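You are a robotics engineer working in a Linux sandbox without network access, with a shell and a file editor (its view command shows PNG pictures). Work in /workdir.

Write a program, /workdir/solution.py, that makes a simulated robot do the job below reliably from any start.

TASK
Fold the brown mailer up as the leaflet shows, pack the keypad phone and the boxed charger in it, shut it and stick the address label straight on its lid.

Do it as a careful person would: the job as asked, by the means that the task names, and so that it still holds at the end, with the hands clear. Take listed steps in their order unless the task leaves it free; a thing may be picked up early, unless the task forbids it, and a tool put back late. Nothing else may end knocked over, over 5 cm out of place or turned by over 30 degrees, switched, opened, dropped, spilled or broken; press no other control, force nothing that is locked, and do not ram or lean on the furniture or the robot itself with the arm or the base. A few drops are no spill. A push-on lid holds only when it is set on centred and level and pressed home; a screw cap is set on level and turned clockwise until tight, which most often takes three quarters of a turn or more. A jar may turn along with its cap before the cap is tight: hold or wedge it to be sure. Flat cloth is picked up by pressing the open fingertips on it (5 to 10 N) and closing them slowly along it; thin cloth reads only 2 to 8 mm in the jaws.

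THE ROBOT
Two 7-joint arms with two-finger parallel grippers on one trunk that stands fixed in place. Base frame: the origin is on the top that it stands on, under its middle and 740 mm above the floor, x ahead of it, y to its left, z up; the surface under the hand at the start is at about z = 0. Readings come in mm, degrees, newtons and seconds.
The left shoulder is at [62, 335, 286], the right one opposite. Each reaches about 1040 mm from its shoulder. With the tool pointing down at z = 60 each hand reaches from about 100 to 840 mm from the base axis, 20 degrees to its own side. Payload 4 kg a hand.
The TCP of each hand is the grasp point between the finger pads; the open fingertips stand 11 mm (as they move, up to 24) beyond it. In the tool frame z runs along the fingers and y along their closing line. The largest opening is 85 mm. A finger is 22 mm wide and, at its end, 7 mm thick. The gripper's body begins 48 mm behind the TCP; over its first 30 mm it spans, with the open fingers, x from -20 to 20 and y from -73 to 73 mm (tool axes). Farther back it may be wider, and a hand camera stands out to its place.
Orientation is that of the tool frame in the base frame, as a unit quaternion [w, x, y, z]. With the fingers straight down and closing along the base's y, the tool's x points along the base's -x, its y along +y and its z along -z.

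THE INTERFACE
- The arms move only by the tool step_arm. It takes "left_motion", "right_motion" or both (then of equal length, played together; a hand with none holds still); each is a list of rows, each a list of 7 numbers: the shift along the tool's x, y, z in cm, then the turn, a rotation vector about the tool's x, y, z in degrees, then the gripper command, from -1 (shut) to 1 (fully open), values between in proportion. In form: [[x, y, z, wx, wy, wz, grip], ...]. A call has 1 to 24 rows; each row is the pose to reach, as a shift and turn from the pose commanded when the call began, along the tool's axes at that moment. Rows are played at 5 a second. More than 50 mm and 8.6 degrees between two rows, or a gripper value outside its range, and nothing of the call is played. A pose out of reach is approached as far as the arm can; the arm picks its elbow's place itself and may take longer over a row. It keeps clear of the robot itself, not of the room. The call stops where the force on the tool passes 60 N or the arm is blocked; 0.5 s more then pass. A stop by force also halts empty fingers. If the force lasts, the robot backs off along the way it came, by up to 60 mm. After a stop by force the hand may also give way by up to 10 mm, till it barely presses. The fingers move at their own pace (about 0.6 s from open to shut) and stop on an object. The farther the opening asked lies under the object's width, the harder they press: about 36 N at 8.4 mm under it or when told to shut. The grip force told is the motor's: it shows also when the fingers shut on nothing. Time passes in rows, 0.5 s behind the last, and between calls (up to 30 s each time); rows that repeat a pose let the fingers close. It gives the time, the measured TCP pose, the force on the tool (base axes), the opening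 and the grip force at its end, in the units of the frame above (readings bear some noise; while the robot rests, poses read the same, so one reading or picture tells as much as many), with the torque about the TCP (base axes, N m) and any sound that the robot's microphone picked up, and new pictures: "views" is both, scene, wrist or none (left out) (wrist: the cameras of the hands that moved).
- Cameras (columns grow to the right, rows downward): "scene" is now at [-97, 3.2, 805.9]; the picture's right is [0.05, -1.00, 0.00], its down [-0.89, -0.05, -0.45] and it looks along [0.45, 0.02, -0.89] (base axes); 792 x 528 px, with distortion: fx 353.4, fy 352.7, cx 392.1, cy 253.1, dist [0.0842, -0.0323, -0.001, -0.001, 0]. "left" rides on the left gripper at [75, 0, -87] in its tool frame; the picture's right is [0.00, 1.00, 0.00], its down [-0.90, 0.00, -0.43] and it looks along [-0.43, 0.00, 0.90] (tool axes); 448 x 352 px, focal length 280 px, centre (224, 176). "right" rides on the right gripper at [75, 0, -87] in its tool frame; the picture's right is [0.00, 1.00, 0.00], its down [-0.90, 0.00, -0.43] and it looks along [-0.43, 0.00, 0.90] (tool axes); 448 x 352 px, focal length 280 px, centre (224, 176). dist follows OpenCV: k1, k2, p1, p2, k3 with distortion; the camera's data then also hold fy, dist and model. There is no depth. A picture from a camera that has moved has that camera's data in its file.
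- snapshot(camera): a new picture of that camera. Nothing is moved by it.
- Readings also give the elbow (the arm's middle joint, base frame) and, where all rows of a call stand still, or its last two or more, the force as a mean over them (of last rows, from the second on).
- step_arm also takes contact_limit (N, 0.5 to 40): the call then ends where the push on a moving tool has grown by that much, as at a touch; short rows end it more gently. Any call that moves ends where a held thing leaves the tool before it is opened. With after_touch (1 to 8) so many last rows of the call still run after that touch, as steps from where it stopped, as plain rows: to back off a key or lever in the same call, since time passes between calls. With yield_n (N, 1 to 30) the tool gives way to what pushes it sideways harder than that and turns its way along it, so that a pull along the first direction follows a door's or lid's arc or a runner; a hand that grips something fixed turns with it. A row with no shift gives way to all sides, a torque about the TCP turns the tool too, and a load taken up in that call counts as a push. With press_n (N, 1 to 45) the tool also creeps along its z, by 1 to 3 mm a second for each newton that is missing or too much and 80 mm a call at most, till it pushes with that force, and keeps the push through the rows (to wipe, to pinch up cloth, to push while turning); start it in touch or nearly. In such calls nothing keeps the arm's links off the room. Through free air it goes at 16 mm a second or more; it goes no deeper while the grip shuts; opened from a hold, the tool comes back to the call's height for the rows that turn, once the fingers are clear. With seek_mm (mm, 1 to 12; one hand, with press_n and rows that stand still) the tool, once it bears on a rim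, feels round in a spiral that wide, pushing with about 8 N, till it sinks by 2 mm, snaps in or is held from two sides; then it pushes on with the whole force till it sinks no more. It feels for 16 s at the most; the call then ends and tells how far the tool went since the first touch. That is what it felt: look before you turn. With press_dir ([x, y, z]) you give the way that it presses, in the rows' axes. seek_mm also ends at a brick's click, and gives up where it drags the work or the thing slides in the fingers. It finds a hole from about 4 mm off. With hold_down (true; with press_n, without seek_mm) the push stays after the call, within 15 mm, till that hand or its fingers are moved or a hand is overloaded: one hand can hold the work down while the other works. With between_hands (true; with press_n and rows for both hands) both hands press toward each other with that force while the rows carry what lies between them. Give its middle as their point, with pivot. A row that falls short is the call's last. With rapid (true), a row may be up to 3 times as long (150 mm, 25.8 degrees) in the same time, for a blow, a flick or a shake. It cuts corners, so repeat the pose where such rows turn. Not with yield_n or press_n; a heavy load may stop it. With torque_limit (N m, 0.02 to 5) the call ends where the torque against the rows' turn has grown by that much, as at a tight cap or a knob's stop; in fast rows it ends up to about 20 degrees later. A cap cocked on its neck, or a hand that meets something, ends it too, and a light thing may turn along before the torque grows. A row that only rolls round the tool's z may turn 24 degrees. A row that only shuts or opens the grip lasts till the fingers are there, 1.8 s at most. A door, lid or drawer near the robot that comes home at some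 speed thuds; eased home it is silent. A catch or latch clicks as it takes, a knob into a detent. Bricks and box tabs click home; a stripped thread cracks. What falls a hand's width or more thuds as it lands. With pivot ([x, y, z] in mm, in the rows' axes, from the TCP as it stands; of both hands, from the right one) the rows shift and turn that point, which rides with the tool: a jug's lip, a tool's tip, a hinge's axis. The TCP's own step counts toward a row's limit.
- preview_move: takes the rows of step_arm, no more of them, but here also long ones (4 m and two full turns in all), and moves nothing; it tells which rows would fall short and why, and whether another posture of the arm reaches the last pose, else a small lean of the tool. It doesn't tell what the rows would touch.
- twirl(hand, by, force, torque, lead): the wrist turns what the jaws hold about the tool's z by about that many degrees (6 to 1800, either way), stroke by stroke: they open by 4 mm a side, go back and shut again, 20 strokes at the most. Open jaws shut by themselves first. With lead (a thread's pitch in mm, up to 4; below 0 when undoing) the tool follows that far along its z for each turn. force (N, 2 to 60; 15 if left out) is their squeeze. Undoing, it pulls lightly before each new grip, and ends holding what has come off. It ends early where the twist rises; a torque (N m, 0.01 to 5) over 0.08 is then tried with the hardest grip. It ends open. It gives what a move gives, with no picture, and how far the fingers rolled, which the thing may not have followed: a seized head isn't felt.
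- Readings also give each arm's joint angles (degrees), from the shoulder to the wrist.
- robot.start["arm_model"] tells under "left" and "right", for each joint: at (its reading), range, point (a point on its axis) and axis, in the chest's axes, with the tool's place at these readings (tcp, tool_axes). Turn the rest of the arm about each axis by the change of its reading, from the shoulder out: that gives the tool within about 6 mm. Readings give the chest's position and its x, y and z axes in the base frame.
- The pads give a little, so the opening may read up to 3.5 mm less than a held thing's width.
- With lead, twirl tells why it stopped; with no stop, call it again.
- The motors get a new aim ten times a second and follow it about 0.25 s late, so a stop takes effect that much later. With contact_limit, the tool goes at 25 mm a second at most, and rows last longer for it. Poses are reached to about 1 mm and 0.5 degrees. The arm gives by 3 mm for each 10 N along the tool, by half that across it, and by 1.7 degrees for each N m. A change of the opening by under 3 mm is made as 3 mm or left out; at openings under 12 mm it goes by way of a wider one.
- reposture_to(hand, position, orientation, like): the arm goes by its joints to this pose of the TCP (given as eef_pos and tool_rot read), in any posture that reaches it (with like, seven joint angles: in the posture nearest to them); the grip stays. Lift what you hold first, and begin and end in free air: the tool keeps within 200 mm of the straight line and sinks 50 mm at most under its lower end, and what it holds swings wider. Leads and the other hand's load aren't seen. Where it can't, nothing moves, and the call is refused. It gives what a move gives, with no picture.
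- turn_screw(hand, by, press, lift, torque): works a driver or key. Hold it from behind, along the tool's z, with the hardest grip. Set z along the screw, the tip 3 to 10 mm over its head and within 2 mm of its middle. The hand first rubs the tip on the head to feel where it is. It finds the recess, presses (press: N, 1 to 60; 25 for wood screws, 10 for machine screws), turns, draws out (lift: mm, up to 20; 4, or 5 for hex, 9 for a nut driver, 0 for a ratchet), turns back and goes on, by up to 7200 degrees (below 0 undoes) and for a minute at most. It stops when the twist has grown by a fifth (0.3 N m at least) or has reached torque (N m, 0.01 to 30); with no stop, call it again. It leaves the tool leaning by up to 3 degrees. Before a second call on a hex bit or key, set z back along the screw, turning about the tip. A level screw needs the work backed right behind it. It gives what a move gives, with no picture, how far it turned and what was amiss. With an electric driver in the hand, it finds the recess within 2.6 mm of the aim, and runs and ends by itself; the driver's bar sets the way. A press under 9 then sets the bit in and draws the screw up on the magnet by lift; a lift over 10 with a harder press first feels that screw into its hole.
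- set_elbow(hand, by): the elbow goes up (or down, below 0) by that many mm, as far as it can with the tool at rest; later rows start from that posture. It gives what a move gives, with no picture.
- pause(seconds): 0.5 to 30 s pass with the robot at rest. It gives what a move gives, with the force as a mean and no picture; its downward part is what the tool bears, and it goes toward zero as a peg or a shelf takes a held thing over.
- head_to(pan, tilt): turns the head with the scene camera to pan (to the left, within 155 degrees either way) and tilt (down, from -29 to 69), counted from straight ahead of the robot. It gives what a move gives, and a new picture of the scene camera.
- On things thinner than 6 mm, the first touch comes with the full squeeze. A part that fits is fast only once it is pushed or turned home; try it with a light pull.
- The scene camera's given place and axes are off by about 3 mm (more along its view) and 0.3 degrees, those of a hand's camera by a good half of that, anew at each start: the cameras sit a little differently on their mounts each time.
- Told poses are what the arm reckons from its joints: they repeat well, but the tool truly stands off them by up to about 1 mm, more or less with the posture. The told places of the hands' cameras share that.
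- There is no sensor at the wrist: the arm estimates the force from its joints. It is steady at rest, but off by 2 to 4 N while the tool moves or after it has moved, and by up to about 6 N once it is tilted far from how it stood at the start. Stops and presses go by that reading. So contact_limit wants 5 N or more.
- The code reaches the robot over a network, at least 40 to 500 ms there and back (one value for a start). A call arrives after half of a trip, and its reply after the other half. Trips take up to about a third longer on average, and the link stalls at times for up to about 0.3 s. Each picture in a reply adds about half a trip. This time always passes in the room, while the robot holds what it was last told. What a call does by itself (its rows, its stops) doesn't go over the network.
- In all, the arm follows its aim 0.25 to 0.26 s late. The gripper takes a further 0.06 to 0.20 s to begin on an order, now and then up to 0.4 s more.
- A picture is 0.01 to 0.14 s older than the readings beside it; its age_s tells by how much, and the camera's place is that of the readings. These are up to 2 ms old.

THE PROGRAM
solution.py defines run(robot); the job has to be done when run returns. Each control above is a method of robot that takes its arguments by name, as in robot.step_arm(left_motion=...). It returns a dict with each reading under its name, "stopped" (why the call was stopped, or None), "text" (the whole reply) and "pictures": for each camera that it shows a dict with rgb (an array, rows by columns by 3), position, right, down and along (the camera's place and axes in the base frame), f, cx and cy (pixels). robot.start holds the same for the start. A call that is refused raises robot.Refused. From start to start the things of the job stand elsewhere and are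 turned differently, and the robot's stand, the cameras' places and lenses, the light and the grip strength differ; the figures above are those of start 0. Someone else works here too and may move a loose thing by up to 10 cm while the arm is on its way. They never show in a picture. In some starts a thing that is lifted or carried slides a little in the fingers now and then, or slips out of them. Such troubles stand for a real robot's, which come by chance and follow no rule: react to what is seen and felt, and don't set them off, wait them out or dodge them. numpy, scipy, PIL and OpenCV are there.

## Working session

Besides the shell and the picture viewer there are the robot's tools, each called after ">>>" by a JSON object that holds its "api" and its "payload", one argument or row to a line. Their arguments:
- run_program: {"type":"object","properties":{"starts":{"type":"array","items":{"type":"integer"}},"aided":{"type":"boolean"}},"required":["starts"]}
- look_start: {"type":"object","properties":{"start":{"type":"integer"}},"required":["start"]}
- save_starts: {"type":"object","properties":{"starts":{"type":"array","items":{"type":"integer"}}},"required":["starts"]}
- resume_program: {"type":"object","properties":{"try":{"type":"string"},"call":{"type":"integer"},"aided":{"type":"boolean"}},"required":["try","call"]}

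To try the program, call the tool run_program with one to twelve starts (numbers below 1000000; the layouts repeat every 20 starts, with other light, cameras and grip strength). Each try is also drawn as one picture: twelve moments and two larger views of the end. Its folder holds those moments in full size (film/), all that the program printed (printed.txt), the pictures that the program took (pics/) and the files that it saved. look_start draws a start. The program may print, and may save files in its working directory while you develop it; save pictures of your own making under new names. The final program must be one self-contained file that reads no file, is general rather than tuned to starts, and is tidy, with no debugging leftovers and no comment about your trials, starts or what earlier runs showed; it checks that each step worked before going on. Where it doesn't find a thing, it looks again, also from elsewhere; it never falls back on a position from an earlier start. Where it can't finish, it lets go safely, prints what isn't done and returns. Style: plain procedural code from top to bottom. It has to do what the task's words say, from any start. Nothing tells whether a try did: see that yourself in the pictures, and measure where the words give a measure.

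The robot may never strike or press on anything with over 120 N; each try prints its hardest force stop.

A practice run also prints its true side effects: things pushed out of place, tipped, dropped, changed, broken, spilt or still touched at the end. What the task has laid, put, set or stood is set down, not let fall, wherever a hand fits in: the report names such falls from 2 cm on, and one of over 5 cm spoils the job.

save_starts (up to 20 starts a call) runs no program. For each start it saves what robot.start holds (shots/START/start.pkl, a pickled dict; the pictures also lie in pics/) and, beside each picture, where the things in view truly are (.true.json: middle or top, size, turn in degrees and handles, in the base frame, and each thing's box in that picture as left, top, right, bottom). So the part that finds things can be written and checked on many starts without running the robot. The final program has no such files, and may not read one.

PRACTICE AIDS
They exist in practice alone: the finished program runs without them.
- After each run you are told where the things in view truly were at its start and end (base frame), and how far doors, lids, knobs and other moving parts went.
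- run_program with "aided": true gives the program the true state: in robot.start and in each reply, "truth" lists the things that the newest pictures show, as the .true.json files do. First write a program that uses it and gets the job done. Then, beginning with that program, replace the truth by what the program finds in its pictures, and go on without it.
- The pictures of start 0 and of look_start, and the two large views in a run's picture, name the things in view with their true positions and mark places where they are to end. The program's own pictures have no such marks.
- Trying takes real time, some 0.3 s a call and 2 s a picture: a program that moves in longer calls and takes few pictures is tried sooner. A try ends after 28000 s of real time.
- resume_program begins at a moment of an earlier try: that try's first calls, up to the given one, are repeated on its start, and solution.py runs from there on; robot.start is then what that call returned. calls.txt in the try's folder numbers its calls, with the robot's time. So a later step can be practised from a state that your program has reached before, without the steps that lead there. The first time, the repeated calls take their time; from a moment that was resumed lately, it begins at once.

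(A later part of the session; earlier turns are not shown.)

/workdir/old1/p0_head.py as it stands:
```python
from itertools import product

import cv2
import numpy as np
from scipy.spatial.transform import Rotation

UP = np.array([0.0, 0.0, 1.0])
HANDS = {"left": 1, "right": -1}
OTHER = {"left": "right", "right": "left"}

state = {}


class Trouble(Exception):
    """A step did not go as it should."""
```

```bash
cd /workdir && ls && wc -l dev/*.py && cat dev/p0_head.py dev/p1_geom.py dev/p2_move.py
```

```text
dev
old1
pics
runs
shots
solution.py
start0
tmp
    67 dev/dbg.py
     1 dev/drv.py
    15 dev/e1.py
     6 dev/e10.py
    10 dev/e11.py
     6 dev/e12.py
    15 dev/e13.py
     6 dev/e14.py
     4 dev/e15.py
    12 dev/e16.py
    11 dev/e17.py
    15 dev/e18.py
    12 dev/e19.py
    11 dev/e2.py
    16 dev/e20.py
    17 dev/e21.py
    53 dev/e22.py
    38 dev/e23.py
    24 dev/e24.py
    24 dev/e25.py
     7 dev/e26.py
    20 dev/e3.py
     5 dev/e4.py
    27 dev/e5.py
    11 dev/e6.py
    11 dev/e7.py
    17 dev/e8.py
     6 dev/e9.py
    21 dev/fake.py
    54 dev/fold.py
    14 dev/kin.py
    26 dev/lay.py
   147 dev/lib.py
    93 dev/lib2.py
    20 dev/mont.py
    26 dev/p0_head.py
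   204 dev/p1_geom.py
   211 dev/p2_move.py
   295 dev/p3_see.py
   465 dev/p4_fold.py
   218 dev/p5_pack.py
   118 dev/p6_label.py
    90 dev/p7_run.py
     9 dev/rect.py
    10 dev/res.py
    21 dev/res2.py
    18 dev/x1.py
  2527 total
"""Fold a mailer from its flat blank, pack a phone and a charger in it, shut it and label it.

Lengths are in mm and angles in degrees. A pose is (position, rotation matrix, opening). A spot is (x, y, yaw) on
the table. In the mailer's frame u runs along its front wall and v toward its lid; a side is the sign of u.
"""
from itertools import permutations, product

import cv2
import numpy as np
from scipy.spatial.transform import Rotation

UP = np.array([0.0, 0.0, 1.0])
HANDS = {"left": 1, "right": -1}
OTHER = {"left": "right", "right": "left"}
SIZES = {"phone": (112, 47, 16), "charger": (74, 44, 24)}

state = {}


class Trouble(Exception):
    """A step did not go as it should."""


def check(condition, complaint):
    if not condition:
        raise Trouble(complaint)


# ------------------------------------------------------------------ geometry

def vec(*values):
    return np.array(values, float)


def unit(v):
    return np.asarray(v, float) / np.linalg.norm(v)


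def cos_sin(degrees):
    return np.cos(np.radians(degrees)), np.sin(np.radians(degrees))


def wrap(degrees, period=360):
    return (degrees + period / 2) % period - period / 2


def turn(axis, degrees):
    cross = np.cross(np.eye(3), unit(axis))
    c, s = cos_sin(degrees)
    return np.eye(3) + np.multiply.outer(s, cross) + np.multiply.outer(1 - c, cross @ cross)


def yawed(degrees):
    return turn(UP, degrees)


def angle_between(a, b):
    return np.degrees(Rotation.from_matrix(a.T @ b).magnitude())


def placed(spot, points):
    """Points given in the frame of a spot (x, y, yaw), in the base frame."""
    return np.asarray(points, float) @ yawed(spot[2]).T + [spot[0], spot[1], 0]


def within(spot, points):
    """Points given in the base frame, in the frame of a spot."""
    return (np.asarray(points, float) - [spot[0], spot[1], 0]) @ yawed(spot[2])


def grid(centre, extent, step):
    xs, ys = np.meshgrid(*(centre[i] + np.arange(-extent[i], extent[i] + 1.0, step) for i in (0, 1)))
    return np.c_[xs.ravel(), ys.ravel(), 0 * xs.ravel()]


def tool(camera, lean_u=0, lean_v=0):
    """Fingers down, the camera toward an azimuth, the hand's body leaned toward +u and +v."""
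    lean = Rotation.from_rotvec(np.radians([-lean_v, lean_u, 0])).as_matrix()
    return lean @ yawed(camera) @ np.diag([1.0, -1.0, -1.0])


def reach(width):
    """How far the fingertips stand beyond the TCP."""
    return np.sqrt(57.5 ** 2 - (width / 2 - 5.7) ** 2) - 33.3


def tips(point, R, width=0, y=0):
    """The pose that puts the fingertips' plane, at y along the closing line, on a point."""
    return np.asarray(point, float) - R @ vec(0, y, reach(width)), R, width


def on(spot, pose):
    return placed(spot, pose[0]), yawed(spot[2]) @ pose[1], pose[2]


def shifted(pose, by):
    return pose[0] + by, pose[1], pose[2]


def raised(pose, z):
    return shifted(pose, UP * max(0, z - pose[0][2]))


def opened(pose, width):
    return pose[0], pose[1], width


def swung(pose, point, axis, degrees):
    """A pose turned about an axis through a point."""
    T = turn(axis, degrees)
    return point + T @ (pose[0] - point), T @ pose[1], pose[2]


def blend(a, b, t):
    spin = Rotation.from_matrix(a[1].T @ b[1]).as_rotvec()
    return a[0] + (b[0] - a[0]) * t, a[1] @ Rotation.from_rotvec(spin * t).as_matrix(), a[2] + (b[2] - a[2]) * t


def stacked(poses, axis=0):
    return [np.expand_dims(np.array(part), axis) for part in zip(*poses)]


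# ------------------------------------------------------- arms and obstacles

SHOULDER = vec(60, 330, 286)
UPPER_ARM, FOREARM, HAND = 421, 314, 310
HAND_BALLS = np.array([[0, 0, 10, 12], [0, 0, -10, 16], [0, 16, -32, 20], [0, -16, -32, 20], [0, 42, -66, 26],
                       [0, -42, -66, 26], [0, 0, -100, 42], [0, 0, -150, 45], [0, 0, -200, 47], [0, 0, -255, 47],
                       [0, 0, -310, 55], [75, 0, -95, 28], [45, 0, -185, 38]], float)


def posture(hand, p, R):
    """Joint angles, elbow and wrist with the elbow straight up; p and R may be stacks of poses."""
    mirror = vec(1, HANDS[hand], 1)
    p, R = p * mirror, R * np.outer(mirror, mirror)
    span = p - R[..., 2] * HAND - SHOULDER
    length = np.clip(np.linalg.norm(span, axis=-1), 120, UPPER_ARM + FOREARM - 1)
    heading = np.degrees(np.arctan2(span[..., 1], span[..., 0]))
    bend = np.degrees(np.arccos((length ** 2 - UPPER_ARM ** 2 - FOREARM ** 2) / (2 * UPPER_ARM * FOREARM)))
    pitch = np.degrees(np.arctan2(np.hypot(span[..., 0], span[..., 1]), span[..., 2])
                       - np.arccos((UPPER_ARM ** 2 + length ** 2 - FOREARM ** 2) / (2 * UPPER_ARM * length)))
    W = np.swapaxes(yawed(heading) @ turn([0, 1, 0], pitch + bend), -1, -2) @ R @ yawed(180)
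    wrist = np.degrees([np.arctan2(W[..., 1, 2], W[..., 0, 2]), np.arccos(np.clip(W[..., 2, 2], -1, 1)),
                        np.arctan2(W[..., 2, 1], -W[..., 2, 0])])
    elbow = SHOULDER + (yawed(heading) @ turn([0, 1, 0], pitch))[..., 2] * UPPER_ARM
    return np.stack([-heading, pitch, 0 * pitch, bend, *wrist], -1), elbow * mirror, (SHOULDER + span) * mirror


def pose_of(hand, q):
    """The poses for stacked joint angles with the elbow straight up."""
    mirror = vec(1, HANDS[hand], 1)
    upper = yawed(-q[..., 0]) @ turn([0, 1, 0], q[..., 1])
    fore = upper @ turn([0, 1, 0], q[..., 3])
    R = fore @ yawed(q[..., 4]) @ turn([0, 1, 0], q[..., 5]) @ yawed(q[..., 6] + 180)
    p = SHOULDER + upper[..., 2] * UPPER_ARM + fore[..., 2] * FOREARM + R[..., 2] * HAND
    return p * mirror, R * np.outer(mirror, mirror)


def body(hand, pose):
    """Balls (centres, radii) that cover an arm, and its margin to the joints' ends in about mm."""
    p, R = pose[:2]
    q, elbow, wrist = posture(hand, p, R)
    shoulder = SHOULDER * [1, HANDS[hand], 1]
    links = [shoulder + (elbow - shoulder) * t for t in (0.4, 0.6, 0.8, 1)]
    links += [elbow + (wrist - elbow) * t for t in (0.2, 0.4, 0.6, 0.8)]
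    balls = p[..., None, :] + HAND_BALLS[:, :3] @ np.swapaxes(R, -1, -2)
    margin = np.min([6 * (144 - q[..., 3]), 724 - np.linalg.norm(wrist - shoulder, axis=-1), 3 * (q[..., 5] - 12),
                     3 * (114 - q[..., 5]), 2 * (150 - abs(q[..., 4])), 3 * (165 - abs(q[..., 6]))], axis=0)
    return np.concatenate([balls, np.stack(links, -2)], -2), np.r_[HAND_BALLS[:, 3], [52] * 8], margin


def solid(spot, planes):
    """A convex obstacle from planes (nx, ny, nz, offset) given in the frame of a spot."""
    planes = np.array(planes, float)
    normals = planes[:, :3] @ yawed(spot[2]).T
    return normals, planes[:, 3] + normals @ vec(spot[0], spot[1], 0)


def block(spot, size):
    a, b = size[0] / 2, size[1] / 2
    return solid(spot, [[1, 0, 0, a], [-1, 0, 0, a], [0, 1, 0, b], [0, -1, 0, b], [0, 0, 1, size[2]]])


def distance(points, solids):
    gaps = [(points @ normals.T - offsets).max(-1) for normals, offsets in solids]
    return np.min(gaps, axis=0) if gaps else np.full(points.shape[:-1], 1e3)


def walls(mat):
    """The two walls and the leaflet in their corner, from the spot of the green mat."""
    return [solid(mat, [[-1, 0, 0, -315]]), solid(mat, [[0, -1, 0, -610]]),
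            solid(mat, [[-0.94, 0, 0.34, -85], [0, -1, 0, -120], [0, 0, 1, 270]])]


def furniture(feeder=True):
    """What must not be touched: the walls, the leaflet, the robot's own stand and the label's feeder."""
    solids = state["walls"] + [block((-10, 0, 0), (110, 90, 900))]
    solids += [block((60, 330 * side, 0), (96, 96, 200)) for side in (1, -1)]
    if feeder and "label" in state:
        solids.append(block((*placed(state["label"], [0, 25, 0])[:2], state["label"][2]), (122, 144, 78)))
    return solids


def loose():
    """The names of the things that lie on the table, waiting to be packed."""
    return [name for name in SIZES if name in state and name not in state["packed"]]


def loose_solids(but=None):
    return [block(state[name], SIZES[name]) for name in loose() if name != but]


def clearance(poses, solids, only=None, joints=True):
    """The least room that arms in these poses have: to the solids, to each other and in their joints."""
    arms = [body(hand, pose) for hand, pose in poses.items()]
    gaps = [np.minimum(np.where(joints, margin, 1e3), (distance(centres, solids) - radii).min(-1))
            for hand, (centres, radii, margin) in zip(poses, arms) if only in (None, hand)]
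    if len(arms) == 2:
        (a, ra, _), (b, rb, _) = arms
        gaps.append((np.linalg.norm(a[..., :, None, :] - b[..., None, :, :], axis=-1) - ra[:, None] - rb).min((-1, -2)))
    return np.min(np.broadcast_arrays(*gaps), axis=0)


def room_at(origins, yaw, outline, stances, solids):
    """The least room for an outline and for the hands' stances in its frame, at each of many origins."""
    turning = yawed(yaw)
    gaps = [distance(origins[:, None] + outline @ turning.T, solids).min(1)]
    for stance in stances:
        gaps.append(clearance({hand: (origins + turning @ pose[0], turning @ pose[1]) for hand, pose in stance.items()}, solids))
    return np.min(gaps, axis=0)


# -------------------------------------------------------------------- motion

def call(control, **arguments):
    try:
        reply = getattr(state["robot"], control)(**arguments)
    except state["robot"].Refused as refusal:
        raise Trouble(str(refusal))
    if "left_eef_pos" in reply:
        state["reading"] = reply
    state["clicks"] += reply["text"].count("click")
    return reply


def pause(seconds):
    call("pause", seconds=seconds)


def measured(hand):
    w, x, y, z = state["reading"][hand + "_tool_rot"]
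    return vec(*state["reading"][hand + "_eef_pos"]), Rotation.from_quat([x, y, z, w]).as_matrix()


def force(hand):
    return vec(*state["reading"][hand + "_force"])


def width(hand):
    return state["reading"][hand + "_width"]


def aim(hand):
    """The pose and opening that the hand was last told."""
    return state["aim"][hand]


def row(start, pose):
    shift = start[1].T @ (pose[0] - start[0]) / 10
    spin = np.degrees(Rotation.from_matrix(start[1].T @ pose[1]).as_rotvec())
    return [*map(float, shift), *map(float, spin), float(np.clip(pose[2] / 42.5 - 1, -1, 1))]


def elbow_drift(hand):
    """How far the elbow has swung from straight up."""
    return np.linalg.norm(posture(hand, *measured(hand))[1] - state["reading"][hand + "_elbow"])


def safe_rows(hand, poses):
    """Raise an elbow that has swung too far for its room. Tells how many rows it can then be left to itself."""
    room = distance(posture(hand, *stacked(poses)[:2])[1], state["walls"]).min() - 60
    if elbow_drift(hand) > np.clip(room / 3, 18, 70):
        call("set_elbow", hand=hand, by=80)
    swings = [3 * angle_between(poses[0][1], pose[1]) + np.linalg.norm(pose[0] - poses[0][0]) / 4 for pose in poses[1:]]
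    return max(1, np.count_nonzero(np.maximum.accumulate(swings) < max(30, room * 0.6)))


def move(ways, mm=45, degrees=8, may_stop=False, **options):
    """Take each hand through its list of poses, in step with the other. Tells whether a touch stopped it."""
    paths = {hand: [] for hand in ways}
    for k in range(max(map(len, ways.values()))):
        legs = {hand: ((paths[hand] or [aim(hand)])[-1], way[min(k, len(way) - 1)]) for hand, way in ways.items()}
        count = max(max(np.linalg.norm(b[0] - a[0]) / mm, angle_between(a[1], b[1]) / degrees) for a, b in legs.values())
        count = max(1, int(np.ceil(count - 1e-6)))
        for hand, (a, b) in legs.items():
            paths[hand] += [blend(a, b, (i + 1) / count) for i in range(count)]
    while any(paths.values()):
        count = min(safe_rows(hand, [aim(hand), *path[:24]]) for hand, path in paths.items())
        reply = call("step_arm", **{hand + "_motion": [row(aim(hand), pose) for pose in path[:count]]
                                    for hand, path in paths.items()}, **options)
        stopped = reply["stopped"] or ("a pose was out of reach" if "out of reach" in reply["text"] else "")
        for hand, path in paths.items():
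            state["aim"][hand] = (*measured(hand), path[count - 1][2]) if stopped else path[count - 1]
        if stopped and "left the tool" in reply["text"] and not state["load"]:
            done = int(reply["text"].split("stopped in row ")[1].split()[0]) - 1
            return move({hand: path[done:] for hand, path in paths.items()}, mm, degrees, may_stop, **options)
        if stopped:
            check(may_stop, stopped)
            return True
        paths = {hand: path[count:] for hand, path in paths.items()}
    return False


def fly(ways):
    move(ways, mm=75, degrees=12, rapid=True)


def swing(hand, pose):
    """Go by the joints to a pose, with the elbow up."""
    x, y, z, w = map(float, Rotation.from_matrix(pose[1]).as_quat())
    reply = call("reposture_to", hand=hand, position=[float(v) for v in pose[0]], orientation=[w, x, y, z],
                 like=[float(v) for v in posture(hand, *pose[:2])[0]])
    state["aim"][hand] = (*(measured(hand) if reply["stopped"] else pose[:2]), aim(hand)[2])
    check(not reply["stopped"], reply["stopped"])


def ceiling():
    """The height at which the hands pass over the mailer and the feeder, with what they carry."""
    hanging = {"phone": 15, "charger": 15, "label": 60}.get(state["load"], 0)
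    return max(80, mailer((0, 0, 0), state["folds"])[..., 2].max()) + 25 + hanging


def high(pose):
    lowest = ((pose[0] + HAND_BALLS[:, :3] @ pose[1].T)[:, 2] - HAND_BALLS[:, 3]).min()
    return shifted(pose, UP * max(0, ceiling() - lowest))


def azimuth(pose):
    """The side of the hand on which its camera stands."""
    return np.degrees(np.arctan2(pose[1][1, 0], pose[1][0, 0]))


def rolls_far(a, b):
    return abs(np.degrees(Rotation.from_matrix(a[1].T @ b[1]).as_rotvec()[2])) > 35


def passed(hand, a, b):
    """The poses between two others: by the joints where the tool rolls far, else in a straight line."""
    if rolls_far(a, b):
        return list(zip(*pose_of(hand, np.linspace(posture(hand, *a[:2])[0], posture(hand, *b[:2])[0], 14)[1:]), [0] * 13))
    return [blend(a, b, t) for t in np.linspace(0, 1, 10)[1:]]


def route(hand, start, goal, other):
    """The room on the best way from one high pose to another past the other hand, and that way."""
    def room(way):
        legs = [(passed(hand, a, b), not rolls_far(a, b)) for a, b in zip([start] + way, way)]
        return min(enough, *[clearance({hand: stacked(poses), OTHER[hand]: other}, solids, hand, straight).min()
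                             for poses, straight in legs], clearance({hand: way[0]}, []))

    solids = furniture() + [solid((0, 0, 0), [[0, 0, 1, ceiling() - 45]])]
    enough = min(25, clearance({hand: goal, OTHER[hand]: other}, solids, hand) - 2,
                 clearance({hand: start, OTHER[hand]: other}, solids, hand, False) - 2)
    if room([goal]) >= enough:
        return enough, [goal]
    middle = blend(start, goal, 0.5)
    vias = [high((point + UP * z, tool(camera), start[2])) for point in grid((340, 200 * HANDS[hand]), (110, 240), 110)
            for z in (230, 340) for camera in (azimuth(start), azimuth(goal), 0)]
    vias += [shifted(pose, UP * z) for z in (0, 70, 150) for pose in (middle, (goal[0], *start[1:]), (start[0], *goal[1:]))]
    via = max(vias, key=lambda via: room([via, goal]) - np.linalg.norm(via[0] - middle[0]) / 60
              - (angle_between(start[1], via[1]) + angle_between(via[1], goal[1])) / 60)
    return max(((room(way), way) for way in ([goal], [via, goal])), key=lambda option: option[0])


def cross(hand, way):
    for pose in way:
        if rolls_far(aim(hand), pose):
            swing(hand, pose)
        else:
            fly({hand: [opened(pose, aim(hand)[2])]})


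def routes(goals):
    """The order in which the hands best cross to their goals, as (room, hand, way) for each."""
    def in_order(order):
        poses, plan = {hand: aim(hand) for hand in HANDS}, []
        for hand in order:
            room, way = route(hand, poses[hand], high(goals[hand]), poses[OTHER[hand]])
            plan.append((room, hand, way))
            poses[hand] = way[-1]
        return plan

    return max(map(in_order, permutations(goals)), key=lambda plan: min(room - 2 * len(way) for room, _, way in plan))


def fly_if_apart(goals):
    ways = {hand: [goal] for hand, goal in goals.items()
            if np.linalg.norm(goal[0] - aim(hand)[0]) + angle_between(goal[1], aim(hand)[1]) + abs(goal[2] - aim(hand)[2]) > 1}
    if ways:
        fly(ways)


def travel(goals):
    """Lift the hands, take them across one after the other and come down on the goals."""
    fly_if_apart({hand: high(aim(hand)) for hand in goals})
    plan = routes(goals)
    if len(plan) == 2 and min(plan)[0] < 5:
        make_way(plan[0][1], [goals[plan[0][1]]])
        plan = routes(goals)
    check(min(plan)[0] > -25, "there is no clear way for the arm")
    for _, hand, way in plan:
        if np.linalg.norm(way[-1][0] - aim(hand)[0]) + angle_between(way[-1][1], aim(hand)[1]) > 1:
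            cross(hand, way)
    fly_if_apart(goals)


def perch(hand, near, busy=()):
    """A high waiting pose near a point, clear of the furniture, of the other hand and of its poses to come."""
    places = [(point + UP * z, tool(camera), 0) for point in grid(near, (180, 180), 45) for z in (255, 330)
              for camera in (0, azimuth(aim(hand)))]
    room = clearance({hand: stacked(places), OTHER[hand]: stacked([aim(OTHER[hand]), *busy], 1)}, furniture(), only=hand)
    cost = [np.linalg.norm(p - [*near, 255]) / 8 + (angle_between(R, tool(0)) + angle_between(R, aim(hand)[1]) / 2) / 30
            for p, R, _ in places]
    return high(places[np.argmax(np.minimum(room.min(0), 50) - cost)])


def make_way(hand, poses):
    """Take the other hand out of the way of this one's poses to come, unless it is well clear of them."""
    other = OTHER[hand]
    busy = [*poses, *map(high, poses), *passed(hand, high(aim(hand)), high(poses[0]))]
    fly_if_apart({other: high(aim(other))})
    if clearance({other: aim(other), hand: stacked(busy)}, [], only=other).min() < 35:
        travel({other: perch(other, (330, 340 * HANDS[other]), busy)})


def rest():
    """Bring both hands to where their cameras overlook the work."""
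    goals = {}
    for hand, side in HANDS.items():
        goals[hand] = perch(hand, (370, 225 * side), list(goals.values()))
    travel(goals)
```

```bash
cd /workdir && cat dev/p4_fold.py
```

```text
# ------------------------------------------------- holding and sliding the card

FRONT, BACK = -90, 90
WALL_REST = 80
ENDS = {"front wall": (-54, -1, 63), "flap": (221.4, 1, 57.6)}
ORIGINS = grid((365, 15), (195, 345), 15)


def box(pose):
    """A pose in the mailer's frame, in the base frame."""
    return on(state["box"], pose)


def angle(panel):
    return state["folds"].get(panel, 0)


def hand_at(side):
    return "left" if side > 0 else "right"


def half_extent(direction, R):
    """How far the shut fingertips reach out from their middle in a direction."""
    return 11 * abs(direction @ R[:, 0]) + 6 * abs(direction @ R[:, 1])


def approach(goals):
    """Bring hands to poses in the mailer's frame, and look whether it still lies where it did."""
    if len(goals) == 1:
        make_way(*[(hand, [box(pose)]) for hand, pose in goals.items()][0])
    before = state["box"]
    travel({hand: box(pose) for hand, pose in goals.items()})
    locate(*goals)
    check(np.hypot(*vec(*before[:2]) - state["box"][:2]) < 15, "the mailer has moved")


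def hold_pose(u, v, R, gap=0):
    return tips([u, v, 3 + gap + half_extent(UP, R)], R)


def hold(hand, u, v, R, newtons=35):
    """Press the card down on the table with the shut fingertips."""
    touch = box(hold_pose(u, v, R))
    give = touch[1] @ np.diag([0.25, 0.25, 0.43]) @ touch[1].T @ -UP
    move({hand: [touch, shifted(touch, give * newtons)]}, mm=12)
    missing = newtons - force(hand)[2]
    if abs(missing) > 8:
        move({hand: [shifted(aim(hand), give * np.clip(missing, -15, 25))]}, mm=6)
    check(force(hand)[2] > newtons / 2, "the holding hand found no support")


def let_go(hand):
    move({hand: [shifted(aim(hand), UP * 26)]}, mm=13)


def end_grip(name, opening, z=28, camera=0):
    v, way, _ = ENDS[name]
    return tips([0, v + way * min(5, opening), z], tool(camera), opening)


def pinch(hand, astride, shut):
    """Come down astride a wall and shut the fingers on it."""
    move({hand: [shifted(astride, -astride[1][:, 2] * 55), astride, opened(shut, astride[2])]}, mm=30)
    move({hand: [shut]})
    check(1 < width(hand) < 6, "the fingers did not close on the card")


def outline(folds):
    """Points round the card, with the room for fingers at its sides."""
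    return np.concatenate([mailer((0, 0, 0), folds)[:, 24::4].reshape(-1, 3), [(0, -66, 0)]])


def plan_slide(goal, points, handle):
    """The hand, its camera's side and the row of spots through which the mailer slides best to a goal."""
    start, origins, options = state["box"], ORIGINS, []
    hops = ((origins[:, None] - origins) ** 2).sum(-1) / 40
    firsts = [yaw for yaw in goal[2] + wrap(start[2] - goal[2]) + vec(-360, 0, 360) if abs(yaw - goal[2]) < 240]
    for hand, camera, first in product(HANDS, (0, 180), firsts):
        yaws = np.r_[[first] * 3, np.linspace(first, goal[2], int(abs(goal[2] - first) // 15) + 4), [goal[2]] * 3]
        stances = [{hand: end_grip(handle, 0, z, camera)} for z in (28, 100)]
        cost, links = ((origins[:, :2] - start[:2]) ** 2).sum(1) / 40, []
        for yaw in yaws:
            fixed, things = (room_at(origins, yaw, points, stances, solids) for solids in (furniture(), loose_solids()))
            cost = cost + np.maximum(0, 25 - fixed) ** 2 * 4 + np.clip(20 - things, 0, 30) ** 2 / 4
            links.append((cost + hops).argmin(1))
            reached, cost = cost, (cost + hops).min(1)
        reached = reached + ((origins[:, :2] - goal[:2]) ** 2).sum(1) / 40
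        index = [reached.argmin()]
        for link in links[-2::-1]:
            index.insert(0, link[index[0]])
        ends = min(clearance({hand: on(spot, stance[hand])}, furniture()) for spot in (start, goal) for stance in stances)
        spots = [(*origins[i, :2], yaw) for i, yaw in zip(index, yaws)] + [goal]
        rolls = abs(wrap(first + camera)) + abs(wrap(goal[2] + camera))
        options.append((reached.min() + max(0, 15 - ends) ** 2 * 20 + rolls / 2, hand, camera, spots))
    return min(options)[1:]


def slide(goal, fingertips):
    """Take the mailer by an upright end and slide it to a spot, clearing the way and the place for the fingertips."""
    def grip(opening, z=28):
        return end_grip(handle, opening, z, camera)

    handle, points = "front wall" if "front wall" in state["folds"] else "flap", outline(state["folds"])
    hand, camera, spots = plan_slide(goal, points, handle)
    make_room(np.concatenate([placed(spot, points) for spot in spots] + [placed(goal, fingertips)]))
    make_way(hand, [box(grip(0))] + [on(spot, grip(0)) for spot in spots])
    approach({hand: grip(40, 85)})
    pinch(hand, box(grip(40)), box(grip(0)))
    state["load"] = "mailer"
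    move({hand: [on(spot, grip(0, 29)) for spot in spots]}, mm=30, degrees=4)
    state.update(box=goal, load=None)
    move({hand: [opened(aim(hand), 36)]})
    move({hand: [box(grip(36, 100))]})
    locate(hand)


def arrange(yaw, stances, other_room=lambda origins, yaw: 99):
    """Unless the mailer lies near a yaw with room for the card and the hands' stances, slide it to where it does."""
    def room(origins, yaw):
        return np.minimum(room_at(origins, yaw, points, stances, furniture()), other_room(origins, yaw))

    points, options = outline(state["folds"]), []
    fingertips = [pose[0] for stance in stances for pose in stance.values()]
    for swerve in range(-40, 31, 10):
        fixed, things = room(ORIGINS, yaw + swerve), room_at(ORIGINS, yaw + swerve, points, stances, loose_solids())
        score = np.minimum(fixed, 30) + 0.15 * np.clip(things, -20, 25) - abs(swerve) / 5
        score -= np.linalg.norm(ORIGINS - [400, 0, 0], axis=1) / 40
        options.append((score.max(), fixed[score.argmax()], (*ORIGINS[score.argmax(), :2], yaw + swerve)))
    _, best, goal = max(options)
    swerve = wrap(state["box"][2] - yaw)
    if -45 < swerve < 35 and room(vec([*state["box"][:2], 0]), yaw + swerve) > min(15, best - 8):
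        make_room(placed(state["box"], np.r_[points, fingertips]))
    else:
        slide(goal, fingertips)


# ------------------------------------------------------- the ends and the lid

def pusher(hinge, out, degrees, length, overlap, R, opening=0, y=0):
    """The pose in which a fingertip bears on the outside of a panel that stands at an angle."""
    c, s = cos_sin(degrees)
    along, normal, finger = out * c + UP * s, out * s - UP * c, -R[:, 2]
    edge = hinge + along * length + normal * 1.5
    if finger @ normal < 0:
        across = unit(out - finger * (out @ finger))
        point = edge - finger * overlap + across * half_extent(across, R)
    else:
        point = edge - along * overlap + normal * half_extent(normal, R)
    point[2] = max(point[2], 1.5 + half_extent(UP, R))
    return tips(point, R, opening, y)


def on_edge(hinge, out, degrees, radius, R):
    """The pose in which the fingertips' inner corner is on an arc round a crease."""
    c, s = cos_sin(degrees)
    return tips(hinge * [1, 1, 0] + out * (half_extent(out, R) + radius * c) + UP * (radius * s - 2 + half_extent(UP, R)), R)


def peel(hand, hinge, out, length, R):
    """Lift a flat panel by the friction on its edge, till its crease takes a set. Tells whether the edge held."""
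    def at(degrees, squeeze):
        return box(on_edge(hinge, out, degrees, length - squeeze, R))

    def push():
        return (force(hand) - slack) @ yawed(state["box"][2]) @ out

    move({hand: [shifted(at(0, -12), UP * 25), shifted(at(0, -9), UP * 4), at(0, -9)]}, mm=25)
    slack = force(hand)
    move({hand: [at(0, -1), at(0, 8), at(0, 8)]}, mm=12)
    squeeze = 8 + np.clip((15 - push()) / 2.3, -2, 6)
    move({hand: [at(degrees, squeeze) for degrees in range(0, 51, 5)]}, mm=7)
    held = push() > 6
    move({hand: [at(50, -20)]}, mm=15)
    return held


def scoop(hand, hinge, out, length, R, last, overlap=12, dwell=6):
    """Get under a panel that is off the table, push it over to an angle and let the crease set."""
    clear = hinge + out * (length + 24)
    way = [raised(tips(clear, R), aim(hand)[0][2]), tips(clear + UP * (2 + half_extent(UP, R)), R)]
    way += [pusher(hinge, out, a, length, overlap, R) for a in [*range(10, last - 5, 15), last]]
    move({hand: [box(pose) for pose in way]})
    pause(dwell)
    move({hand: [box(pusher(hinge, out, a, length, overlap, R)) for a in np.linspace(last, last / 2, 5)[1:]]})


def plan_end(name):
    """Choose hands, places and leans for raising an end panel wherever the blank lies."""
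    v, way, length = ENDS[name]
    out, options = vec(0, way, 0), []
    for u in (-62, -28, 28, 62):
        hinge = vec(u, v, 1.5)
        holds = [(u, v - 78 * way, tool(camera, 32 * cos_sin(toward)[0], -32 * way * cos_sin(toward)[1]))
                 for toward in (20, 55, 90, 125, 160) for camera in range(0, 360, 30)]
        holding = stacked([box(hold_pose(*h)) for h in holds])
        for worker, camera, lean in product(HANDS, (FRONT, BACK, 0, 180), (0, 20)):
            upright, leaning = tool(camera), tool(camera, 0, lean * way)
            work = [on_edge(hinge, out, 0, length + 12, upright), on_edge(hinge, out, 50, length - 10, upright)]
            work += [pusher(hinge, out, a, length, 12, leaning) for a in (50, 141)]
            work.append(tips(hinge + out * (length + 24), leaning))
            poses = {worker: stacked(map(box, work), 1), OTHER[worker]: holding}
            room = clearance(poses, furniture() + loose_solids()).min(0)
            rolls = abs(wrap(camera + state["box"][2])) + np.degrees(np.arccos(holding[1][0, :, 0, 0]))
            score = np.minimum(room, 25) - rolls / 20
            options.append((score.max(), worker, hinge, upright, leaning, holds[score.argmax()]))
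    return max(options, key=lambda option: option[0])


def raise_end(name):
    """Stand up the front wall or the tuck flap, while the other hand holds the blank down."""
    if name in state["folds"]:
        return
    _, worker, hinge, upright, leaning, holding = plan_end(name)
    holder, out, length = OTHER[worker], vec(0, ENDS[name][1], 0), ENDS[name][2]
    approach({holder: hold_pose(*holding, gap=15), worker: shifted(on_edge(hinge, out, 0, length + 15, upright), UP * 45)})
    hold(holder, *holding)
    check(any(peel(worker, hinge, out, length, upright) for _ in range(3)), f"the {name} did not come up")
    state["pending"] = {name: WALL_REST}
    scoop(worker, hinge, out, length, leaning, 141)
    let_go(holder)
    move({worker: [raised(aim(worker), 120)]})
    confirm(worker)


def raise_first_end():
    if not state["folds"]:
        raise_end(max(ENDS, key=lambda name: plan_end(name)[0]))


def raise_second_end():
    """Lay the blank with its lid to the left, and raise the end that still lies flat."""
    stances = [{"left": pusher(vec(0, 54, 1.5), vec(0, 1, 0), 0, 195, 0, tool(0, 0, 25))},
               {"left": end_grip("flap", 0), "right": hold_pose(0, -12, tool(0))}]
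    for name, (v, way, length) in ENDS.items():
        hinge, out, hand, R = vec(-28, v, 1.5), vec(0, way, 0), hand_at(way), tool(0, 0, 10 * way)
        if name not in state["folds"]:
            stances += [{hand: pose, OTHER[hand]: hold_pose(-28, v - 78 * way, tool(-60 * way, 0, -32 * way))} for pose in (
                tips(hinge + out * (length + 24), R), pusher(hinge, out, 141, length, 12, R))]
    arrange(0, stances)
    for name in ENDS:
        raise_end(name)


def raise_lid():
    """Lift the lid by its tuck flap till the back wall's crease sets, then push it up from below."""
    def lifted(degrees):
        c, s = cos_sin(degrees)
        R = tool(0, 0, -degrees / 2.5)
        return box(tips(hinge + vec(0, c, s) * 167.4 - R[:, 2] * 26.5, R))

    if "back wall" in state["folds"]:
        return
    hinge, out, holding = vec(0, 54, 1.5), vec(0, 1, 0), (0, -12, tool(0))
    approach({"right": hold_pose(*holding, gap=15), "left": end_grip("flap", 40, 95)})
    hold("right", *holding, 25)
    pinch("left", box(end_grip("flap", 40)), lifted(0))
    move({"left": [lifted(a) for a in (10, 20, 30, 40, 40, 40, 40, 30, 18)]})
    check(width("left") > 1, "the flap slipped")
    move({"left": [opened(lifted(18), 36), shifted(opened(lifted(18), 36), UP * 50)]})
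    move({"left": [box(tips([0, 262, 115], tool(0, 0, 25)))]})
    state["pending"] = {"back wall": 32}
    scoop("left", hinge, out, 169, tool(0, 0, 25), 70, overlap=14, dwell=3)
    let_go("right")
    move({"left": [box(tips([0, 250, 170], tool(0, 0, 10)))]})
    confirm(*HANDS)


def fold_back_wall():
    """Push lid and back wall over from behind, so that they spring back to upright."""
    if angle("back wall") > 60:
        return
    holding, R, hinge, out = (185, 15, tool(FRONT, 25)), tool(FRONT, -12), vec(-25, 54, 1.5), vec(0, 1, 0)
    behind, low = pusher(hinge, out, 25, 190, 22, R), pusher(hinge, out, 134, 168, 116, R)
    over = [pusher(hinge, out, a, 168, 22, R) for a in (35, 50, 65, 80, 95, 110, 125, 135)]
    arrange(90, [{"left": hold_pose(*holding), "right": pose} for pose in (behind, high(behind), low, over[-1])])
    approach({"left": hold_pose(*holding, gap=15), "right": behind})
    hold("left", *holding, 30)
    state["pending"] = {"back wall": WALL_REST}
    move({"right": [box(pose) for pose in over + [low, shifted(low, vec(0, -3, -12))]]}, mm=25)
    pause(10)
    back = [pusher(hinge, out, a, 168, 22, R) for a in (130, 110, 95, 82, 70)]
    move({"right": [box(pose) for pose in [low, *back, tips([hinge[0], 130, 215], R)]]}, mm=35)
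    let_go("left")
    confirm(*HANDS)


# ------------------------------------------------------------------ the sides

def front_grip(side, opening=0, z=28):
    """The grip on the front wall that leaves room for work on one side."""
    return tips([-32 * side, -54 - min(5, opening), z], tool(90 + 90 * side, -20 * side), opening)


def tilted_grip(side):
    """That grip leaned so that the wall's crease is slack, and lifted so that a side comes off the table."""
    hinge = vec(-32 * side, -54, 1.5)
    relaxed = swung(front_grip(side), hinge, [1, 0, 0], 16)
    return relaxed, shifted(swung(relaxed, hinge, [0, 1, 0], -3 * side), UP * 24)


def ear_pusher(side, end, degrees, R):
    """The pose in which the fingertips bear on an ear (end: -1 front, 1 back) folded in by an angle."""
    c, s = cos_sin(WALL_REST if end > 0 else 90)
    upward, inward, outward = vec(0, end * c, s), vec(0, -end * s, c), vec(side, 0, 0)
    c, s = cos_sin(degrees)
    along, normal = outward * c + inward * s, outward * s - inward * c
    return tips(vec(94.8 * side, 54 * end, 1.5) + upward * (11 + half_extent(UP, R)) + along * 34
                + normal * (1.5 + half_extent(normal, R)), R)


def side_view(side):
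    return tips([200 * side, -12, 100], tool(FRONT, 0, 15))


def look_at_side(side):
    """Stand the working hand beside the mailer, and make sure from there that the pending fold has set."""
    fly({hand_at(side): [box(side_view(side))]})
    confirm(*HANDS)


def fold_ear(side, end):
    hand, name = hand_at(side), ("back ear" if end > 0 else "front ear", side)
    if name in state["folds"]:
        return
    R = tool(FRONT, 48 * side, -8) if end > 0 else tool(FRONT, 12 * side, 0)
    start = shifted(ear_pusher(side, end, 0, R), vec(0, 14 * end, 0))
    outside = shifted(start, vec(45 * side, 0, 5))
    beside = shifted(outside, vec(0, -75 * end, 15))
    fly({hand: [box(beside)]})
    state["pending"] = {name: 90}
    way = [outside, start] + [ear_pusher(side, end, a, R) for a in range(0, 161, 20)]
    move({hand: [box(pose) for pose in way]}, mm=25)
    pause(4)
    move({hand: [box(ear_pusher(side, end, a, R)) for a in (135, 110, 85)] + [box(beside)]}, mm=25)
    look_at_side(side)


def roller(side, rise, bend, lean, opening=0):
    """The pose in which the inner finger bears on an inner wall, bent by an angle against the risen outer wall."""
    out, R = vec(side, 0, 0), tool(FRONT, lean * side, -8)
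    hinge = vec(98.2 * side, -4, 1.5) + (out * cos_sin(rise)[0] + UP * cos_sin(rise)[1]) * 63.1
    return pusher(hinge, out, rise + bend, 67, 18, R, opening, y=opening / 2 * np.sign(R[:, 1] @ -out))


def astride(side, inner, outer, z):
    """The pose with the pads at these distances from the mailer's middle, either side of a side wall."""
    return tips([(inner + outer) / 2 * side, -4, z], tool(FRONT, 0, -8), outer - inner)


def raise_side(side):
    """Lift the mailer a little, put a finger under a side wall and push that up till its creases set."""
    if ("outer", side) in state["folds"]:
        return
    hand, holder, (relaxed, lifted) = hand_at(side), hand_at(-side), tilted_grip(side)
    under = tips([223 * side, -4, 7], tool(FRONT, 35 * side))
    fly({hand: [box(shifted(under, vec(35 * side, 0, z))) for z in (40, 0)]})
    move({holder: [box(pose) for pose in (front_grip(side), relaxed, lifted)]}, mm=10, degrees=5)
    check(width(holder) > 1, "the front wall slipped")
    move({hand: [box(under)]}, mm=15)
    move({holder: [box(pose) for pose in (relaxed, front_grip(side), front_grip(side, z=20))]}, mm=10, degrees=5)
    state["pending"] = {("outer", side): 37}
    steps = (4, 20, 35), (14, 26, 35), (28, 32, 35), (42, 38, 30), (58, 42, 22)
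    move({hand: [box(roller(side, *step)) for step in steps]}, mm=20)
    pause(2)
    move({hand: [box(pose) for pose in (roller(side, 40, 30, 22), tips([250 * side, 0, 100], tool(FRONT, 22 * side)))]}, mm=30)
    look_at_side(side)


def nudge_back_wall(side):
    """Push the lid's wing from behind, so that the back wall stands as upright as its crease lets it."""
    hand, R = hand_at(side), tool(FRONT, 20 * side)
    fly({hand: [box(tips([u * side, v, 128], R)) for u, v in ((215, 60), (200, 140), (112, 140))]})
    move({hand: [box(tips([112 * side, v, 128], R)) for v in (56, 56, 110)]}, mm=18)
    fly({hand: [box(tips([u * side, v, 128], R)) for u, v in ((200, 125), (215, 60))]})
    state["folds"]["back wall"] = 82


def roll_side(side):
    """Raise an outer wall over the ears, roll its inner wall down against it and press its tabs into their slots."""
    hand, clicks = hand_at(side), state["clicks"]
    fly({hand: [box(tips([250 * side, 0, z], tool(FRONT, 25 * side))) for z in (110, 35)]})
    steps = (20, 15, 25), (32, 25, 25), (46, 35, 25), (60, 40, 20), (72, 42, 14, 20), (84, 44, 7, 40), (93, 48, 0, 62)
    move({hand: [box(roller(side, *step)) for step in steps]}, mm=25)
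    move({hand: [box(roller(side, 93, bend, 0, 62)) for bend in (66, 82)]}, mm=10)
    inward = (53, 113, 59), (54, 104, 49), (60, 102, 38), (69, 101, 29), (77, 100, 24)
    for steps in (inward, [(82, 101, 28)] * 2, [(92.2, 97.2, 31)]):
        move({hand: [box(astride(side, *step)) for step in steps]}, mm=6, may_stop=True)
    rolled = width(hand) < 12
    if rolled:
        move({hand: [box(astride(side, 92.2, 97.2, z)) for z in (5, 5, 20)]}, mm=4, may_stop=True)
    move({hand: [box(astride(side, 82, 108, 24))]})
    move({hand: [box(astride(side, 82, 108, 78)), box(astride(side, 95, 95, 78))]})
    if rolled:
        move({hand: [box(astride(side, 95, 95, z)) for z in (78, 70)]})
        move({hand: [box(astride(side, 95, 95, 52))]}, mm=5)
        move({hand: [box(astride(side, 95, 95, 85))]}, mm=16)
    check(state["clicks"] > clicks, "the side wall's tabs did not click home")
    state["folds"].update({("outer", side): 90, ("top", side): 87, ("inner", side): 92, "front wall": 90, "back wall": 88})
    look_at_side(side)


def wing_pusher(side, u, ahead, opening):
    """The pose in which the front finger's pad is so far ahead of the upright lid, at the height of its wings."""
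    c, s = cos_sin(WALL_REST + 3)
    R = turn([1, 0, 0], WALL_REST + 3 - 90) @ tool(90 - 90 * side, 55 * side)
    return tips(vec(u * side, 54, 1.5) + vec(0, c, s) * 112 + vec(0, -s, c) * (ahead - opening / 2), R, opening)


def fold_wing(side):
    """Sweep a lid wing forward and in, and squeeze it against the lid till its crease sets."""
    hand = hand_at(side)
    if ("wing", side) in state["folds"]:
        return
    travel({hand: box(wing_pusher(side, 175, -25, 0))})
    state["pending"] = {("wing", side): 95}
    steps = (124, -25, 0), (124, 0, 0), (122, 22, 25), (114, 38, 55), (100, 42, 72), (82, 40, 72), (68, 34, 64), (56, 24, 44)
    move({hand: [box(wing_pusher(side, *step)) for step in steps]}, mm=12)
    move({hand: [box(wing_pusher(side, 55, 11.5, 13))]}, mm=3, may_stop=True)
    pause(4)
    move({hand: [box(wing_pusher(side, *step)) for step in ((58, 26, 46), (80, 34, 56), (175, 34, 56))]}, mm=25)
    confirm(*HANDS)


def bend_lid_back(side):
    """Push the lid back by the edge of its flap, out of the way of the packing."""
    hand, R = hand_at(side), tool(90 - 90 * side, 15 * side)
    travel({hand: box(tips([170 * side, -5, 200], R))})
    state["pending"] = {"lid": -23}
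    fly({hand: [box(tips([40 * side, -5, z], R)) for z in (200, 160)]})
    move({hand: [box(tips([40 * side, v, 166], R)) for v in (20, 105)]}, mm=15)
    pause(4)
    move({hand: [box(tips([40 * side, 30, z], R)) for z in (166, 220)]}, mm=25)
    confirm(*HANDS)


def fold_side(side):
    """With one hand holding the front wall, fold a side's ears, its wall and its lid wing."""
    hand, holder = hand_at(side), hand_at(-side)
    work = [tips([u * side, v, z], tool(FRONT, lean * side)) for u, v, z, lean in (
        (258, -4, 7, 35), (175, -75, 20, 12), (175, 70, 25, 48), (175, 0, 40, 48), (200, 140, 128, 20), (250, 0, 110, 25),
        (85, -4, 90, 0), (60, -45, 20, 12), (125, -75, 20, 12))]
    work += [side_view(side), wing_pusher(side, 175, -25, 0), high(wing_pusher(side, 175, -25, 0)), wing_pusher(side, 56, 24, 44),
             tips([40 * side, 0, 220], tool(90 - 90 * side, 15 * side))]
    held = [front_grip(side, z=20), front_grip(side, z=200), tilted_grip(side)[1]]
    arrange(90, [{hand: pose} for pose in work] + [{holder: pose} for pose in held])
    approach({holder: front_grip(side, 40, 85), hand: side_view(side)})
    pinch(holder, box(front_grip(side, 40)), box(front_grip(side)))
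    move({holder: [box(front_grip(side, z=19))]}, mm=5)
    state["folds"]["front wall"] = 90
    locate(*HANDS)
    if ("inner", side) not in state["folds"]:
        fold_ear(side, -1)
        fold_ear(side, 1)
        raise_side(side)
        if ("inner", -side) not in state["folds"]:
            nudge_back_wall(side)
        roll_side(side)
    fold_wing(side)
    if ("wing", -side) in state["folds"] and angle("lid") > -12:
        bend_lid_back(side)
    move({holder: [box(front_grip(side))]})
    move({holder: [opened(aim(holder), 30)]})
    move({holder: [shifted(aim(holder), -aim(holder)[1][:, 2] * 70)]})
```

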